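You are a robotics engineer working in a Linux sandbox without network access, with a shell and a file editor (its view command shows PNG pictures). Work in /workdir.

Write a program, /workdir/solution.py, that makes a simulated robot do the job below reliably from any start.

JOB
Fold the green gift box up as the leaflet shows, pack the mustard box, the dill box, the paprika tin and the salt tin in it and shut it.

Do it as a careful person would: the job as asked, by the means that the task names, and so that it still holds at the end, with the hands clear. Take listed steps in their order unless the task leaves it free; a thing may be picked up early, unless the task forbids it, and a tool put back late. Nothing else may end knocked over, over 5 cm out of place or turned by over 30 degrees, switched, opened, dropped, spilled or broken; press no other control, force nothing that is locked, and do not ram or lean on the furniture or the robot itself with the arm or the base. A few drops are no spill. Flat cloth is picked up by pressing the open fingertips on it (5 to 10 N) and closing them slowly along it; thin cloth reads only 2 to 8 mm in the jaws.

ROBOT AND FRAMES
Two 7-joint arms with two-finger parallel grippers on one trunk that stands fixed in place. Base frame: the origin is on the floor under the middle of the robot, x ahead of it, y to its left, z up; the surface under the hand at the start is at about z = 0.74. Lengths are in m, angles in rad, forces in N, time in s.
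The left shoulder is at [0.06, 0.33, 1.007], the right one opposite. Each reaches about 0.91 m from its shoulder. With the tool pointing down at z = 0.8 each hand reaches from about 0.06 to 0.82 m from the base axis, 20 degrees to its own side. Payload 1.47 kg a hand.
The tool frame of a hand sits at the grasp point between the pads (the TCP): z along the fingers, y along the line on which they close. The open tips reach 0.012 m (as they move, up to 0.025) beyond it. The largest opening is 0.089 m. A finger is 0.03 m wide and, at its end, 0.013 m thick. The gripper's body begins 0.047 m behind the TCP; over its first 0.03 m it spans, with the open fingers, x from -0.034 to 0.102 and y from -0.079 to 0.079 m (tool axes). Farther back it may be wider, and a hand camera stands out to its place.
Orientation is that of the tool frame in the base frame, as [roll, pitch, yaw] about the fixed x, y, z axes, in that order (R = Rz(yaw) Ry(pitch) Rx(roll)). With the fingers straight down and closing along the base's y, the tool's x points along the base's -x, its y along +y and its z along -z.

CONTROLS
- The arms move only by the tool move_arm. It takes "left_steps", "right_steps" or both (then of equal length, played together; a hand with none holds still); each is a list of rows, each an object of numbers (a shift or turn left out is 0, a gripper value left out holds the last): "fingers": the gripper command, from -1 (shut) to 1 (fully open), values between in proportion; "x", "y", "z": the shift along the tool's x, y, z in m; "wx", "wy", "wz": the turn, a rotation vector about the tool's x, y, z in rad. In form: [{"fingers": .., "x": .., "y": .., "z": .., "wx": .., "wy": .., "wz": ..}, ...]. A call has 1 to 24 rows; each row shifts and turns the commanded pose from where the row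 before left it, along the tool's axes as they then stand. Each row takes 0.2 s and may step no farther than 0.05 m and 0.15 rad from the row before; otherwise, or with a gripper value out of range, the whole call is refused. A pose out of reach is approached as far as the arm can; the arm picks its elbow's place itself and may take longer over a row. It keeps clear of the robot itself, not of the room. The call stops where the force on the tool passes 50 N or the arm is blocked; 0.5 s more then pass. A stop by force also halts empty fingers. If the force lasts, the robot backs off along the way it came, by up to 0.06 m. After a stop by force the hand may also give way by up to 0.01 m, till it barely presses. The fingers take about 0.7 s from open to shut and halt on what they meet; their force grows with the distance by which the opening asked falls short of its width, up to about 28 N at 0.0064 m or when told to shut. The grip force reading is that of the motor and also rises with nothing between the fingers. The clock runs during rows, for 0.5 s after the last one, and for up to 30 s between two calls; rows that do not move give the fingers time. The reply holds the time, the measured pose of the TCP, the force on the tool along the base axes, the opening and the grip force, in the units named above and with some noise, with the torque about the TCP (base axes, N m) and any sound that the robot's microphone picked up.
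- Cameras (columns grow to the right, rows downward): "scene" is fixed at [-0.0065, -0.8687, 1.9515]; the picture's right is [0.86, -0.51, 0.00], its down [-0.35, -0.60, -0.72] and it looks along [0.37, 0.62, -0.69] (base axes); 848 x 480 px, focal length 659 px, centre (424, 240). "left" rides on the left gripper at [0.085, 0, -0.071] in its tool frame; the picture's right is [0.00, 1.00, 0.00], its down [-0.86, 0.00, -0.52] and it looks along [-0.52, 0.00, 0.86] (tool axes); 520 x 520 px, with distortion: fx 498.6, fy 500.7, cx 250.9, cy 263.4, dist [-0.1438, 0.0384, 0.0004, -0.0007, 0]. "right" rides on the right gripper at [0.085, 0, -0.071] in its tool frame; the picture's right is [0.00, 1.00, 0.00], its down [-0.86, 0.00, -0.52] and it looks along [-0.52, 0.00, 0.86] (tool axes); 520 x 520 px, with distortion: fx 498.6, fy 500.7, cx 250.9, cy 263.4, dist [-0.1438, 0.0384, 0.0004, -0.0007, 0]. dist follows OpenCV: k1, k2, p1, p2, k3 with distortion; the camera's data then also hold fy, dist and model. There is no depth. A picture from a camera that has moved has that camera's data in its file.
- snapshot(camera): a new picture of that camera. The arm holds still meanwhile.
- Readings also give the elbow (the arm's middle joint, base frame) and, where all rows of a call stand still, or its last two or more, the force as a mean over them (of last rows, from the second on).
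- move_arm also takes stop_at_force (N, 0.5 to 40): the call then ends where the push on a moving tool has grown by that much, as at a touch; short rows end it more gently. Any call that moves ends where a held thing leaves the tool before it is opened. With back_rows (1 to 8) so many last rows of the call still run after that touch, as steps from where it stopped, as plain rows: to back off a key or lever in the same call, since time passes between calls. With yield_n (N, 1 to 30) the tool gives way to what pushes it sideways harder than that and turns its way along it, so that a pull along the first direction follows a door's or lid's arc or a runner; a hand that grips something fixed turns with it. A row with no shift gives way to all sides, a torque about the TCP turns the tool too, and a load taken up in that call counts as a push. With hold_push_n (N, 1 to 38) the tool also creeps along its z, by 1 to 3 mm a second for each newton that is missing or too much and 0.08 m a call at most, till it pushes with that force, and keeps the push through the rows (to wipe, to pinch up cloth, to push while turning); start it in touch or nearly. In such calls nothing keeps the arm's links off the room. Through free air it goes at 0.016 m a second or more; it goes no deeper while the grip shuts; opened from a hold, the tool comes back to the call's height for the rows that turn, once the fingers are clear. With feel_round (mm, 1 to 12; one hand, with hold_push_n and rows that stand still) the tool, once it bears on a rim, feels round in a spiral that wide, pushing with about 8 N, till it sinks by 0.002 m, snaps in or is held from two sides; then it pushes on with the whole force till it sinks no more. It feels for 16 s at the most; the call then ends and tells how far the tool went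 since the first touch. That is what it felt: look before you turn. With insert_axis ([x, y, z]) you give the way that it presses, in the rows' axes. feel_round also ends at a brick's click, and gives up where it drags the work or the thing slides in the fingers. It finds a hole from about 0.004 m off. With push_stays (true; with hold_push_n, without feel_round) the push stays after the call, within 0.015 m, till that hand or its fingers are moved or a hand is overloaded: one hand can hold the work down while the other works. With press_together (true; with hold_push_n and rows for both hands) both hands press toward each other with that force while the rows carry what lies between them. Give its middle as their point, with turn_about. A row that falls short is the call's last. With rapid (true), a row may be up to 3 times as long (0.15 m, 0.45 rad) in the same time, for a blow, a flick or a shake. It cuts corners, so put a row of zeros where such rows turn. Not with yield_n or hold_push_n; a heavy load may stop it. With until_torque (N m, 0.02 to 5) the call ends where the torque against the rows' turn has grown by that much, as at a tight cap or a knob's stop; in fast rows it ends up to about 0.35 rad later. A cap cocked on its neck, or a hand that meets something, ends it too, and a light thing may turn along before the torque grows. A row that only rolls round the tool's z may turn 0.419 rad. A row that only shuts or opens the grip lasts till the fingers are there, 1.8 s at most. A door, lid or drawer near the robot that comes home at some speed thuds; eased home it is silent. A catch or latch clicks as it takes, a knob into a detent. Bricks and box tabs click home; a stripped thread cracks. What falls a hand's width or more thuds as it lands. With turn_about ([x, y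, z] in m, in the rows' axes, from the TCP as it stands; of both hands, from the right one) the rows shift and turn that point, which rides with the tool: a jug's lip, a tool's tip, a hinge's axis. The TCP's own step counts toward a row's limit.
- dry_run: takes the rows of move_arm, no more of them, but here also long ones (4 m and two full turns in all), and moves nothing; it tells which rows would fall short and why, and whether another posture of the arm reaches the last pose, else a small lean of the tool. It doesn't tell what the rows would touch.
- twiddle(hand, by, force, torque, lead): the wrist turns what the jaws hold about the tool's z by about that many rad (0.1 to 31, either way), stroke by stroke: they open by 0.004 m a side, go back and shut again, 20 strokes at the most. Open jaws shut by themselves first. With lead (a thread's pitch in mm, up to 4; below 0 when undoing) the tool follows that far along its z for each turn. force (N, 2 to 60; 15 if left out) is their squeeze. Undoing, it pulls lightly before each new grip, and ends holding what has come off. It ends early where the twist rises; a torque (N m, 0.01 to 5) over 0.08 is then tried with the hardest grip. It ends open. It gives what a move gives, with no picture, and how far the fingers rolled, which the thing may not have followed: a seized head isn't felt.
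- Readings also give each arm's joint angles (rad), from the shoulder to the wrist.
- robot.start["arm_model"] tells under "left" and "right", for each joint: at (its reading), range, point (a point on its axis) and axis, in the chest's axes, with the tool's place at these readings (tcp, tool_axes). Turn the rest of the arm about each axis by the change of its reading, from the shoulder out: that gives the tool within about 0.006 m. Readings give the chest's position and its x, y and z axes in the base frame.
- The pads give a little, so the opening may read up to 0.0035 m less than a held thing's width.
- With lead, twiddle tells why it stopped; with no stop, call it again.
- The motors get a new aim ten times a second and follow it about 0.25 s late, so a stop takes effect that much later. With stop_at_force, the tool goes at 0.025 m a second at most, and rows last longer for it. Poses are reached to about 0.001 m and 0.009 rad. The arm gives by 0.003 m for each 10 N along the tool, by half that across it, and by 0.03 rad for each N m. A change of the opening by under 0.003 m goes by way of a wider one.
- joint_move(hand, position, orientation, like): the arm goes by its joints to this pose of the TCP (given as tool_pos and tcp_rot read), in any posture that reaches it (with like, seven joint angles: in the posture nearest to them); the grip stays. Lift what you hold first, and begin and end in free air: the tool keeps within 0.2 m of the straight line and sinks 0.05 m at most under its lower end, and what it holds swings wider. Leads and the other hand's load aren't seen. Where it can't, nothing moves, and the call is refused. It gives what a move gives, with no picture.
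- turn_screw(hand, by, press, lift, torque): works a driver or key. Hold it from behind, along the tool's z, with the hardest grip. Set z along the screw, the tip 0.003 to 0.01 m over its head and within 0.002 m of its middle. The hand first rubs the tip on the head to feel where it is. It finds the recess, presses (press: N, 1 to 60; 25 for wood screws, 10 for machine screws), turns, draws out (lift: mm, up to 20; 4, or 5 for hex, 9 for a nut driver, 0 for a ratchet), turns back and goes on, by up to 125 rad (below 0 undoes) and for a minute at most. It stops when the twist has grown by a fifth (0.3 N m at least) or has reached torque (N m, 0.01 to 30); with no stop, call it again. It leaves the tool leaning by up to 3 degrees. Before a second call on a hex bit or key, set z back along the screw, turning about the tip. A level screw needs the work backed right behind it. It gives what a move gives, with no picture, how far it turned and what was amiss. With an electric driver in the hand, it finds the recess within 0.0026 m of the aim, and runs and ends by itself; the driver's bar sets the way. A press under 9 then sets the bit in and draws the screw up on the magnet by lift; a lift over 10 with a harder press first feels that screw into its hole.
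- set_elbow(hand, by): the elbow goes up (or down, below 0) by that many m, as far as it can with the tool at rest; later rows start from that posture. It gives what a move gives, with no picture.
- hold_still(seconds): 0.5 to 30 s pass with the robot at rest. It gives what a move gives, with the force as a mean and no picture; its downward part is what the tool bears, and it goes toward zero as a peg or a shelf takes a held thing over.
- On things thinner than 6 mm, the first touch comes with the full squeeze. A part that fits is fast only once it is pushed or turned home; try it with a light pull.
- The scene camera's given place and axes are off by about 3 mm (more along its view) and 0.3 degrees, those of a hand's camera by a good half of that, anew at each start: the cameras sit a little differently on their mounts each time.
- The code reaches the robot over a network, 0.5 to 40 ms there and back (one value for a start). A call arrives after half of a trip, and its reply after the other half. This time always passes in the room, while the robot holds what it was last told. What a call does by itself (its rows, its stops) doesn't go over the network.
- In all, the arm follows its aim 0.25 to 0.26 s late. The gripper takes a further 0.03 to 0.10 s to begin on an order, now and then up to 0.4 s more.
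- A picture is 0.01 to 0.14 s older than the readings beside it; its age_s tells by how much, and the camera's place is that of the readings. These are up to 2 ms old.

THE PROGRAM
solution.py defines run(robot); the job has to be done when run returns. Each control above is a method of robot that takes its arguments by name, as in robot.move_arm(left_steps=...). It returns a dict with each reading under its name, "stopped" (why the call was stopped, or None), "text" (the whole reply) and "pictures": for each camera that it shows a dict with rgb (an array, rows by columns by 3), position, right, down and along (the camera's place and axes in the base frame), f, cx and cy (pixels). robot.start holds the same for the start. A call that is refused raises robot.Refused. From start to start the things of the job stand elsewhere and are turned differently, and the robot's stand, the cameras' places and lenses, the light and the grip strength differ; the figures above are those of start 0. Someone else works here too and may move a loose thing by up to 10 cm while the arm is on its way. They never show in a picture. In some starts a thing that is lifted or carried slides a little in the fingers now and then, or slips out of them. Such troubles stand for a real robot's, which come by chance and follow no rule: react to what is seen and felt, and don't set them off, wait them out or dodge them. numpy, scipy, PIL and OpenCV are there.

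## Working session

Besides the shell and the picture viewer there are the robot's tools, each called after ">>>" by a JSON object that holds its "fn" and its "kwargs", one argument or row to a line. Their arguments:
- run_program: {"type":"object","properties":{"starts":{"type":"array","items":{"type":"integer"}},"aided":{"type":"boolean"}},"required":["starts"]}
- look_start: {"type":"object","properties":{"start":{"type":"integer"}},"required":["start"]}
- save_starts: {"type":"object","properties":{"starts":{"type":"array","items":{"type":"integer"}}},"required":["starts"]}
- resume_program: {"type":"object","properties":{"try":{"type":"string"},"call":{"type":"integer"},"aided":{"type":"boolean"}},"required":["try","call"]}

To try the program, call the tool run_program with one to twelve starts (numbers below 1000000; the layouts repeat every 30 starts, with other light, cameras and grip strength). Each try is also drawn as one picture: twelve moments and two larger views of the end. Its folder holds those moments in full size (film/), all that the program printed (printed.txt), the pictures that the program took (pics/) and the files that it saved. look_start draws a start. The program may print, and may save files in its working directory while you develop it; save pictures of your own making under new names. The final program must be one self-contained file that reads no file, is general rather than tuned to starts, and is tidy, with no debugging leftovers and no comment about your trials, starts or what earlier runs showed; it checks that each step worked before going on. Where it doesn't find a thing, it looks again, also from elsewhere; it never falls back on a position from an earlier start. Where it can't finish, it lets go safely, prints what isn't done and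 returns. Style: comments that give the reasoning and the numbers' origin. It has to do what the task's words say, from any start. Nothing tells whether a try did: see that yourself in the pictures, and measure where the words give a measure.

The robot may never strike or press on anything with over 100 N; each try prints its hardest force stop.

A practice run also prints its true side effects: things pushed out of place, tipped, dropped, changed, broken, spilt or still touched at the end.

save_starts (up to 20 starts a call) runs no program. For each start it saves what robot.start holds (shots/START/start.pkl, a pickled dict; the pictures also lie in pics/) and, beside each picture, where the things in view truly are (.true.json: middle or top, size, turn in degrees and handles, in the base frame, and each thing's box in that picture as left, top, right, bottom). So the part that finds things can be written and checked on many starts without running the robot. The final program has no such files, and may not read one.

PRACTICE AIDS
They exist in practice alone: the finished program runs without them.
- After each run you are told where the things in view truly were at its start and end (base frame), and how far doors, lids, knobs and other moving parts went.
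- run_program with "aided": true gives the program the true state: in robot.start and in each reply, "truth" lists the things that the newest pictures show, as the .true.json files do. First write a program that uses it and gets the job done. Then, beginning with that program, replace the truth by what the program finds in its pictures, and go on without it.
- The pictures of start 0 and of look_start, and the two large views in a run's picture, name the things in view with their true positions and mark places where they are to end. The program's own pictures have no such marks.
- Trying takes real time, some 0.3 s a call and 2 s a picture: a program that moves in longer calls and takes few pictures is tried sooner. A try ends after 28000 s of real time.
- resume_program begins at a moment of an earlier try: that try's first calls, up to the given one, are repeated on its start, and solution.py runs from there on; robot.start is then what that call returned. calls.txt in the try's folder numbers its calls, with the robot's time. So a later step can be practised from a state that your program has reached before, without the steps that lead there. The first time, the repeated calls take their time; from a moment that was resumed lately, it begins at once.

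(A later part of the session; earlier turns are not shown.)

View /workdir/dev/m.png

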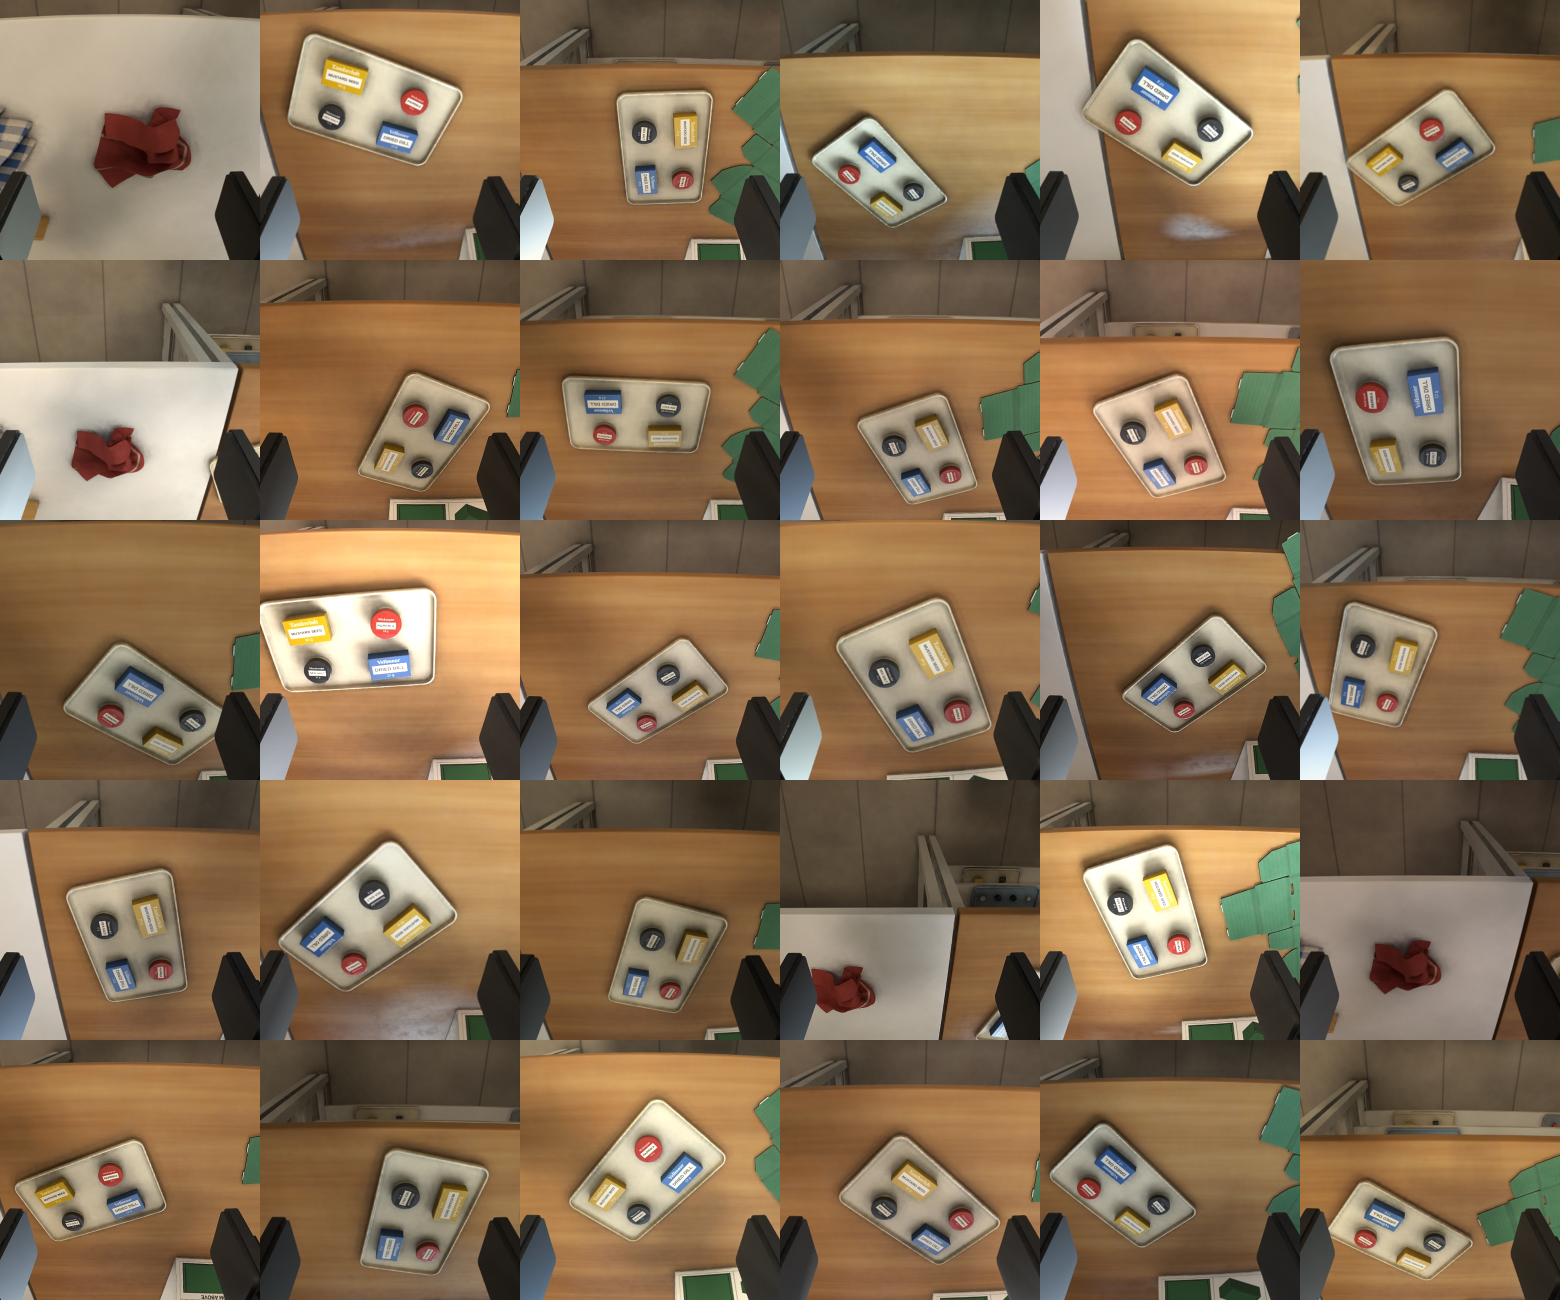

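```bash
cd /workdir; ls; ls src dev
```

```text
dev
pics
runs
shots
solution.py
src
start0
dev:
data.py
e2.py
e3.py
e4.py
e5.py
e6.py
e7.py
fake.py
fk.py
hand.py
lg.sh
lib0.py
lib1.py
m.png
mk.sh
model.txt
mont.py
ortho.png
ortho.py
ortho_raw.png
sheet.py
sheet0.png
sheet12.png
sheet18.png
sheet24.png
sheet6.png
src_026
top.py
x1.py
x2.py
x3.py
x4.py

src:
a_geometry.py
b_arms.py
d_steps.py
y_fixed.py
z_dev.py
```

```bash
cd /workdir; cat src/a_geometry.py
```

```text
import itertools
import math
import re
from collections import namedtuple

import cv2
import numpy as np
from scipy.optimize import least_squares
from scipy.spatial.transform import Rotation

# ---------------------------------------------------------------------------
# Geometry. Lengths are in mm and angles in degrees; only the class Arms talks
# to the robot in m and rad.
# ---------------------------------------------------------------------------

UP = np.array([0.0, 0.0, 1.0])
OTHER = {"left": "right", "right": "left"}

# A pose of the TCP, and the opening that goes with it (None: as it is).
Pose = namedtuple("Pose", "p R opening", defaults=[None])


class Failed(Exception):
    """A step could not be done."""


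def sin(a):
    return math.sin(math.radians(a))


def cos(a):
    return math.cos(math.radians(a))


def wrap(a):
    return (a + 180) % 360 - 180


def vec(*v):
    return np.array(v, float)


def unit(v):
    return np.asarray(v, float) / np.linalg.norm(v)


def turn(axis, angle):
    return cv2.Rodrigues(unit(axis) * math.radians(angle))[0]


def turn_between(R0, R1):
    """The rotation vector (rad, in the axes of R0) that leads from R0 to R1."""
    return Rotation.from_matrix(R0.T @ R1).as_rotvec()


def between_poses(a, b, share):
    return Pose(a.p + share * (b.p - a.p), a.R @ cv2.Rodrigues(share * turn_between(a.R, b.R))[0])


def axes(z, x):
    """Tool axes with the fingers along z and the camera as near to x as can be."""
    z = unit(z)
    x = unit(np.asarray(x, float) - z * np.dot(x, z))
    return np.column_stack([x, np.cross(z, x), z])


def leaning(towards, angle):
    """The fingers' direction when the wrist leans from upright towards a level direction."""
    return -unit([towards[0], towards[1], 0]) * sin(angle) - UP * cos(angle)


def tip_length(opening):
    """How far the tips stand beyond the TCP. They ride on 55 mm links: 12 mm open, 24.5 mm shut."""
    return math.sqrt(55 ** 2 - (opening / 2 - 9) ** 2) - 29.76


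def shifted(pose, by):
    return pose._replace(p=pose.p + by)


def swung(pose, spot, axis, angle):
    """The pose turned about a spot that is given in its own axes."""
    arm, R = pose.R @ spot, turn(axis, angle)
    return pose._replace(p=pose.p + arm - R @ arm, R=R @ pose.R)


def backed(pose, by):
    """The pose drawn back along its own fingers."""
    return shifted(pose, -by * pose.R[:, 2])


# ---------------------------------------------------------------------------
# The blank, measured in rectified pictures. Box axes: u to the right, v towards
# the lid, w up, from the middle of the floor's underside.
# ---------------------------------------------------------------------------

CARD = 3.0                          # thickness; the creases lie half way up
HALF_U, HALF_V = 98.0, 56.5         # creases round the floor
WALL = 61.0                         # height of front and back wall
EAR_U = 95.0                        # creases of the ears
SIDE, STRIP, INNER = 61.5, 6.8, 59.2    # outer wall, wall top, inner wall
LID, TUCK = 110.0, 54.5
WING_U = 87.5                       # creases of the lid's wings
FLAP_U = HALF_U + SIDE + STRIP + INNER      # end of a flat side flap
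TUCK_V = HALF_V + WALL + LID + TUCK         # end of the flat tuck flap

# A panel hangs on its parent by a crease; `out` is the way it points while flat.
Panel = namedtuple("Panel", "parent crease out outline")


def blank_panels():
    def mirrored(half):
        return half + [(-u, v) for u, v in reversed(half)]

    top_v, lid_v = HALF_V + WALL, HALF_V + WALL + LID
    notch = [(11 * cos(a), 11 * sin(a) - top_v) for a in (0, 30, 60, 80)]
    panels = {
        "floor": Panel(None, None, None, mirrored([(HALF_U, -HALF_V), (HALF_U, HALF_V)])),
        "front": Panel("floor", (0, -HALF_V), (0, -1), mirrored([(EAR_U, -HALF_V), (EAR_U, -top_v)] + notch)),
        "back": Panel("floor", (0, HALF_V), (0, 1), mirrored([(EAR_U, HALF_V), (EAR_U, top_v)])),
        "lid": Panel("back", (0, top_v), (0, 1), mirrored([(WING_U, top_v), (WING_U, lid_v)])),
        "tuck": Panel("lid", (0, lid_v), (0, 1),
                      mirrored([(82.5, lid_v), (82.5, 262), (80, 272), (72.5, 279.5), (62.5, TUCK_V)])),
    }
    ear = [(EAR_U, 59.5), (143.5, 59.5), (147.5, 63.5), (147.5, 100), (123, 114.5), (EAR_U, 114.5)]
    wing = [(WING_U, 121), (100, 124), (120, 140), (139.5, 168), (139.5, 203), (WING_U, 221)]
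    for s in (-1, 1):
        for wall, f in (("front", -1), ("back", 1)):
            panels[wall + " ear", s] = Panel(wall, (s * EAR_U, 0), (s, 0), [(s * u, f * v) for u, v in ear])
        panels["wing", s] = Panel("lid", (s * WING_U, 0), (s, 0), [(s * u, v) for u, v in wing])
        parent, u = "floor", HALF_U
        for name, width, half in (("outer", SIDE, 57.5), ("strip", STRIP, 53.5), ("inner", INNER, 50.5)):
            outline = [(s * u, -half), (s * (u + width), -half), (s * (u + width), half), (s * u, half)]
            panels[name, s] = Panel(parent, (s * u, 0), (s, 0), outline)
            parent, u = (name, s), u + width
    return panels


PANELS = blank_panels()


class Box:
    """Where the box lies and how far each crease is folded (0 is flat, inwards counts up)."""

    def __init__(self, x, y, yaw, table, folds=None):
        self.x, self.y, self.yaw, self.table = x, y, yaw, table
        self.folds = dict(folds or {})
        self.origin = vec(x, y, table)
        self.R = turn(UP, yaw)

    def at(self, x, y, yaw):
        return Box(x, y, yaw, self.table, self.folds)

    def folded(self, folds):
        return Box(self.x, self.y, self.yaw, self.table, {**self.folds, **folds})

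    def to_base(self, points):
        return np.asarray(points, float) @ self.R.T + self.origin

    def from_base(self, points):
        return (np.asarray(points, float) - self.origin) @ self.R

    def frames(self):
        """For each panel (R, t), which take its points on the flat blank to the base frame."""
        frames = {"floor": (self.R, self.origin)}
        for name, panel in PANELS.items():
            if panel.parent:
                R, t = frames[panel.parent]
                crease = vec(*panel.crease, CARD / 2)
                fold = turn((panel.out[1], -panel.out[0], 0), self.folds.get(name, 0.0))
                frames[name] = (R @ fold, t + R @ (crease - fold @ crease))
        return frames

    def pose(self, point, z, x, opening, spot=(0, 0)):
        """The pose that puts a spot of the fingertips (tool x, y) on a point; all in box axes."""
        R = self.R @ axes(z, x)
        return Pose(self.to_base(point) - R @ vec(*spot, tip_length(opening)), R, opening)
```

```bash
cd /workdir; cat src/b_arms.py
```

```text
# ---------------------------------------------------------------------------
# The arms: their reach, the room they take, and their moves.
# ---------------------------------------------------------------------------

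class Chain:
    """The kinematics of one arm, from the model that the robot gives."""

    def __init__(self, model, chest, chest_axes):
        A = np.array(chest_axes, float).T
        self.zero = np.array(model["at"])
        self.limits = np.array(model["range"])
        self.points = 1000 * (np.array(model["point"]) @ A.T + chest)
        self.axes = np.array([unit(A @ a) for a in model["axis"]])
        self.tcp = 1000 * (A @ model["tcp"] + chest)
        self.R = Rotation.from_matrix(A @ np.array(model["tool_axes"]).T).as_matrix()
        self.shoulder = self.points[0]

    def forward(self, q):
        """The TCP's pose, and each joint's place and axis."""
        R, t = np.eye(3), np.zeros(3)
        points, joint_axes = np.zeros((7, 3)), np.zeros((7, 3))
        for i in range(7):
            points[i], joint_axes[i] = R @ self.points[i] + t, R @ self.axes[i]
            Ri = cv2.Rodrigues(self.axes[i] * (q[i] - self.zero[i]))[0]
            R, t = R @ Ri, t + R @ (self.points[i] - Ri @ self.points[i])
        return Pose(R @ self.tcp + t, R @ self.R), points, joint_axes

    def near(self, pose, q):
        """Joint angles for the pose, found from q, with the elbow up; None if there are none."""
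        q = np.array(q, float)
        for i in range(50):
            now, points, joint_axes = self.forward(q)
            miss = np.r_[(pose.p - now.p) / 1000, 0.3 * now.R @ turn_between(now.R, pose.R)]
            J = np.vstack([np.cross(joint_axes, now.p - points).T / 1000, 0.3 * joint_axes.T])
            inverse = J.T @ np.linalg.inv(J @ J.T + 1e-4 * np.eye(6))
            step = inverse @ miss
            if i < 35:      # the spare freedom goes to untwisting the upper arm, which lifts the elbow
                step -= 0.5 * q[2] * (np.eye(7) - inverse @ J)[:, 2]
            size = np.abs(step).max()
            if size < 2e-3:
                break
            q = np.clip(q + step * min(1, 0.4 / size), self.limits[:, 0] + 0.1, self.limits[:, 1] - 0.1)
        return q if np.linalg.norm(miss) < 1e-3 else None

    def strain(self, q):
        """Low for an easy posture: elbow up and bent, wrist away from its stops."""
        return (2 * abs(q[2]) + 0.3 * abs(q[4]) + 0.1 * abs(q[6]) + 3 * max(0, abs(q[6]) - 2.4)
                + 3 * max(0, 0.95 - q[3]) + 2 * max(0, 0.3 - q[5]))

    def solve(self, pose):
        """The easiest posture for the pose, or None."""
        d = pose.p - 250 * pose.R[:, 2] - self.shoulder
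        if np.linalg.norm(d) > 740:     # upper arm 293, forearm 351, wrist offset 76
            return None
        swing = math.atan2(d[1], d[0]) * self.axes[0][2]
        found = [self.near(pose, [swing, 0.2, 0, 1.8, 0, 1.2, roll]) for roll in (-1.6, 1.6)]
        return min((q for q in found if q is not None), key=self.strain, default=None)

    def follow(self, poses):
        """Postures along a path, or None if some part of it is out of reach."""
        postures = [self.solve(poses[0])]
        for pose in poses[1:]:
            if postures[-1] is not None:
                postures.append(self.near(pose, postures[-1]))
        return None if postures[-1] is None else postures

    def balls(self, q, opening):
        """Balls (x, y, z, radius) that fill out the hand, the wrist and the forearm."""
        pose, points, _ = self.forward(q)
        h, t = opening / 2, tip_length(opening)
        hand = [(0, 0, -160, 48), (0, 0, -220, 52), (-40, 0, -98, 27), (88, 0, -85, 22), (60, 0, -105, 15)]
        for s in (-1, 1):
            hand += [(0, s * (h + 4), t - 12, 14), (0, s * (h + 8), t - 34, 16), (0, s * (h + 19), t - 54, 16),
                     (0, s * 68, -54, 14), (0, s * 64, -78, 18), (0, s * 24, -72, 27), (0, s * 16, -112, 38)]
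        hand = np.array(hand, float)
        hand[:, :3] = hand[:, :3] @ pose.R.T + pose.p
        forearm = [[*(points[5] + k * (points[3] - points[5])), 55] for k in np.linspace(0, 1, 5)]
        return np.vstack([hand, forearm])


# A block is something to keep clear of: its middle, its axes and its half sizes.
Block = namedtuple("Block", "middle R half")


def card_blocks(box):
    blocks = []
    for name, (R, t) in box.frames().items():
        outline = np.array(PANELS[name].outline)
        low, high = np.r_[outline.min(0), 0], np.r_[outline.max(0), CARD]
        blocks.append(Block(R @ (low + high) / 2 + t, R, (high - low) / 2))
    return blocks


def gap_to_blocks(balls, blocks):
    middles, Rs, halves = (np.array(part) for part in zip(*blocks))
    local = np.einsum("bnj,bjk->bnk", balls[None, :, :3] - middles[:, None], Rs)
    outside = np.maximum(np.abs(local) - halves[:, None], 0)
    return (np.linalg.norm(outside, axis=2) - balls[:, 3]).min()


def gap_between(balls, others):
    apart = np.linalg.norm(balls[:, None, :3] - others[None, :, :3], axis=2)
    return (apart - balls[:, 3:] - others[:, 3]).min()


class Arms:
    """Turns paths of poses into the robot's rows and keeps track of where the arms are aimed."""

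    def __init__(self, robot):
        self.robot = robot
        self.reading = start = robot.start
        self.chains = {hand: Chain(start["arm_model"][hand], start["chest position"], start["chest axes"])
                       for hand in OTHER}
        self.aim = {hand: self.pose(hand) for hand in OTHER}
        self.unsure = set()     # hands whose aim the robot has moved by itself
        self.holding = {}       # the force with which a hand holds the work down

    def pose(self, hand):
        R = Rotation.from_euler("xyz", self.reading[hand + "_tcp_rot"]).as_matrix()
        return Pose(1000 * np.array(self.reading[hand + "_tool_pos"]), R)

    def opening(self, hand):
        return 1000 * self.reading[hand + "_opening"]

    def tip(self, hand):
        pose = self.pose(hand)
        return pose.p + pose.R[:, 2] * tip_length(self.opening(hand))

    def force(self, hand):
        return np.array(self.reading.get(hand + "_mean force", self.reading[hand + "_ft_force"]))

    def joints(self, hand):
        return np.array(self.reading[hand + "_joint angles"])

    def balls(self, hand):
        return self.chains[hand].balls(self.joints(hand), self.opening(hand))

    def steps(self, hand, path, speed):
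        """The path cut into poses a row apart: `speed` mm and 0.14 rad at most (the robot allows 0.15)."""
        last, steps = self.aim[hand], []
        for pose in path:
            angle = np.linalg.norm(turn_between(last.R, pose.R))
            n = max(1, math.ceil(np.linalg.norm(pose.p - last.p) / speed), math.ceil(angle / 0.14))
            steps += [between_poses(last, pose, k / n)._replace(opening=pose.opening) for k in range(1, n + 1)]
            last = pose
        return steps

    def send(self, hand, steps, **options):
        """One call of move_arm. Returns why it stopped, or None."""
        rows, last = [], self.aim[hand]
        self.holding.pop(hand, None)
        for pose in steps:
            values = np.r_[last.R.T @ (pose.p - last.p) / 1000, turn_between(last.R, pose.R)]
            rows.append(dict(zip(("x", "y", "z", "wx", "wy", "wz"), values.tolist())))
            if pose.opening is not None:
                rows[-1]["fingers"] = float(np.clip(pose.opening / 44.5 - 1, -1, 1))
            last = pose
        self.reading = self.robot.move_arm(**{hand + "_steps": rows}, **options)
        stopped = self.reading["stopped"]
        # Rows count from the robot's own aim, which can't be read. A hand that bears no load shows
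        # it to within its scatter of about 1 mm, so such readings are blended in.
        if stopped or hand in self.unsure:
            share = 1.0
        else:
            share = 0.4 if np.linalg.norm(self.force(hand)) < 1.5 else 0.0
        self.aim[hand] = between_poses(last, self.pose(hand), share)
        self.unsure.discard(hand)
        return stopped

    def move(self, hand, path, speed=45, holding=False):
        """Follows the path. Card that both fingers touched counts as a held thing, and the robot
        halts when it leaves them; unless something is meant to be held, the move then goes on."""
        steps = self.steps(hand, path, speed)
        while steps:
            stopped = self.send(hand, steps[:24])
            if not stopped:
                steps = steps[24:]
            elif "held thing" in stopped and not holding or self.hold_again(OTHER[hand], stopped):
                row = re.search(r"row (\d+)", stopped)
                steps = self.steps(hand, steps[min(int(row.group(1)) if row else 24, 24, len(steps)) - 1:], speed)
            else:
                raise Failed(f"the {hand} hand was {stopped}")

    def hold_down(self, hand, newtons):
        self.push(hand, [self.aim[hand]] * 12, -UP, newtons, stay=True)
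        self.holding[hand] = newtons

    def hold_again(self, hand, stopped):
        """A jolt on the hand that holds the work down ends its push; it is then taken up anew."""
        if hand not in self.holding or f"({hand} hand)" not in stopped:
            return False
        self.aim[hand] = self.pose(hand)
        self.hold_down(hand, 0.8 * self.holding[hand])
        return True

    def push(self, hand, path, direction, newtons, stay=False):
        """Follows a short path while pushing along a direction with a steady force."""
        aim = self.aim[hand]
        steps = self.steps(hand, path, 45)
        options = {"push_stays": True} if stay else {}
        stopped = self.send(hand, steps, hold_push_n=newtons, insert_axis=(aim.R.T @ direction).tolist(), **options)
        if not stopped:
            # While it pushes, the arm is soft: its aim lies 1 mm deeper for each newton.
            now = self.pose(hand)
            self.aim[hand] = Pose(now.p + direction * max(0, -self.force(hand) @ direction), steps[-1].R)
            self.unsure.add(hand)
        return stopped

    def touch(self, hand, pose, newtons=2):
        """Creeps towards the pose; true if something was met on the way."""
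        return bool(self.send(hand, self.steps(hand, [pose], 3)[:24], stop_at_force=newtons))

    def grip(self, hand, opening):
        """Sets the fingers and returns the opening at which they came to rest."""
        self.move(hand, [self.aim[hand]._replace(opening=opening)])
        return self.opening(hand)

    def wait(self, seconds):
        self.reading = self.robot.hold_still(seconds=seconds)

    def travel(self, hand, goal, blocks, posture=None, holding=False):
        """Goes through free air to the pose, clear of the blocks and of the other arm.

        The way is planned in joint angles, so that the wrist unwinds the right way round and
        the elbow stays up; it is then sent as rows."""
        chain, others = self.chains[hand], self.balls(OTHER[hand])
        opening = max(self.opening(hand), goal.opening or 0)
        first, last = self.joints(hand), chain.solve(goal) if posture is None else posture
        if last is None:
            raise Failed(f"the {hand} hand cannot reach {goal.p.round()}")

        def between(q0, q1):
            n = math.ceil(max(np.abs(q1 - q0).max() / 0.05, 1))
            return [q0 + (q1 - q0) * k / n for k in range(1, n + 1)]

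        def gap(q):
            balls = chain.balls(q, opening)
            return min(gap_to_blocks(balls, blocks), gap_between(balls, others) - 15)

        def drawn_back(q):
            """The posture itself, and ones with the hand drawn back, higher or nearer to the shoulder."""
            pose = chain.forward(q)[0]
            home = unit((chain.shoulder - pose.p) * [1, 1, 0])
            found = [chain.near(shifted(backed(pose, back), UP * up + home * nearer), q) for back, up, nearer
                     in ((70, 0, 0), (0, 90, 20), (0, 60, 120), (90, 90, 40), (0, 180, 60), (0, 260, 140))]
            return [q] + [v for v in found if v is not None]

        def length(way):
            return sum(np.abs(b - a).max() for a, b in zip(way, way[1:]))

        # The ends may lie closer to the work than the 25 mm wanted on the way.
        ends = [(chain.forward(q)[0].p, gap(q) - 3) for q in (first, last)]

        def clear(q):
            p = chain.forward(q)[0].p
            return gap(q) >= min(25, *(least + 0.1 * np.linalg.norm(p - end) for end, least in ends))

        ways = sorted(([first, a, b, last] for a in drawn_back(first) for b in drawn_back(last)), key=length)
        for way in ways:
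            postures = [q for a, b in zip(way, way[1:]) if a is not b for q in between(a, b)]
            if all(map(clear, postures)):
                break
        else:
            raise Failed(f"no free way for the {hand} hand to {goal.p.round()}")
        path = [chain.forward(q)[0]._replace(opening=goal.opening) for q in postures[:-1]]
        self.move(hand, thinned(self.aim[hand], path + [goal]), holding=holding)


def thinned(start, path):
    """Leaves out poses of a dense path as long as each row stays within the robot's limits."""
    kept = [start]
    for pose, following in zip(path, path[1:]):
        if (np.linalg.norm(following.p - kept[-1].p) > 45
                or np.linalg.norm(turn_between(kept[-1].R, following.R)) > 0.14):
            kept.append(pose)
    return kept[1:] + path[-1:]
```

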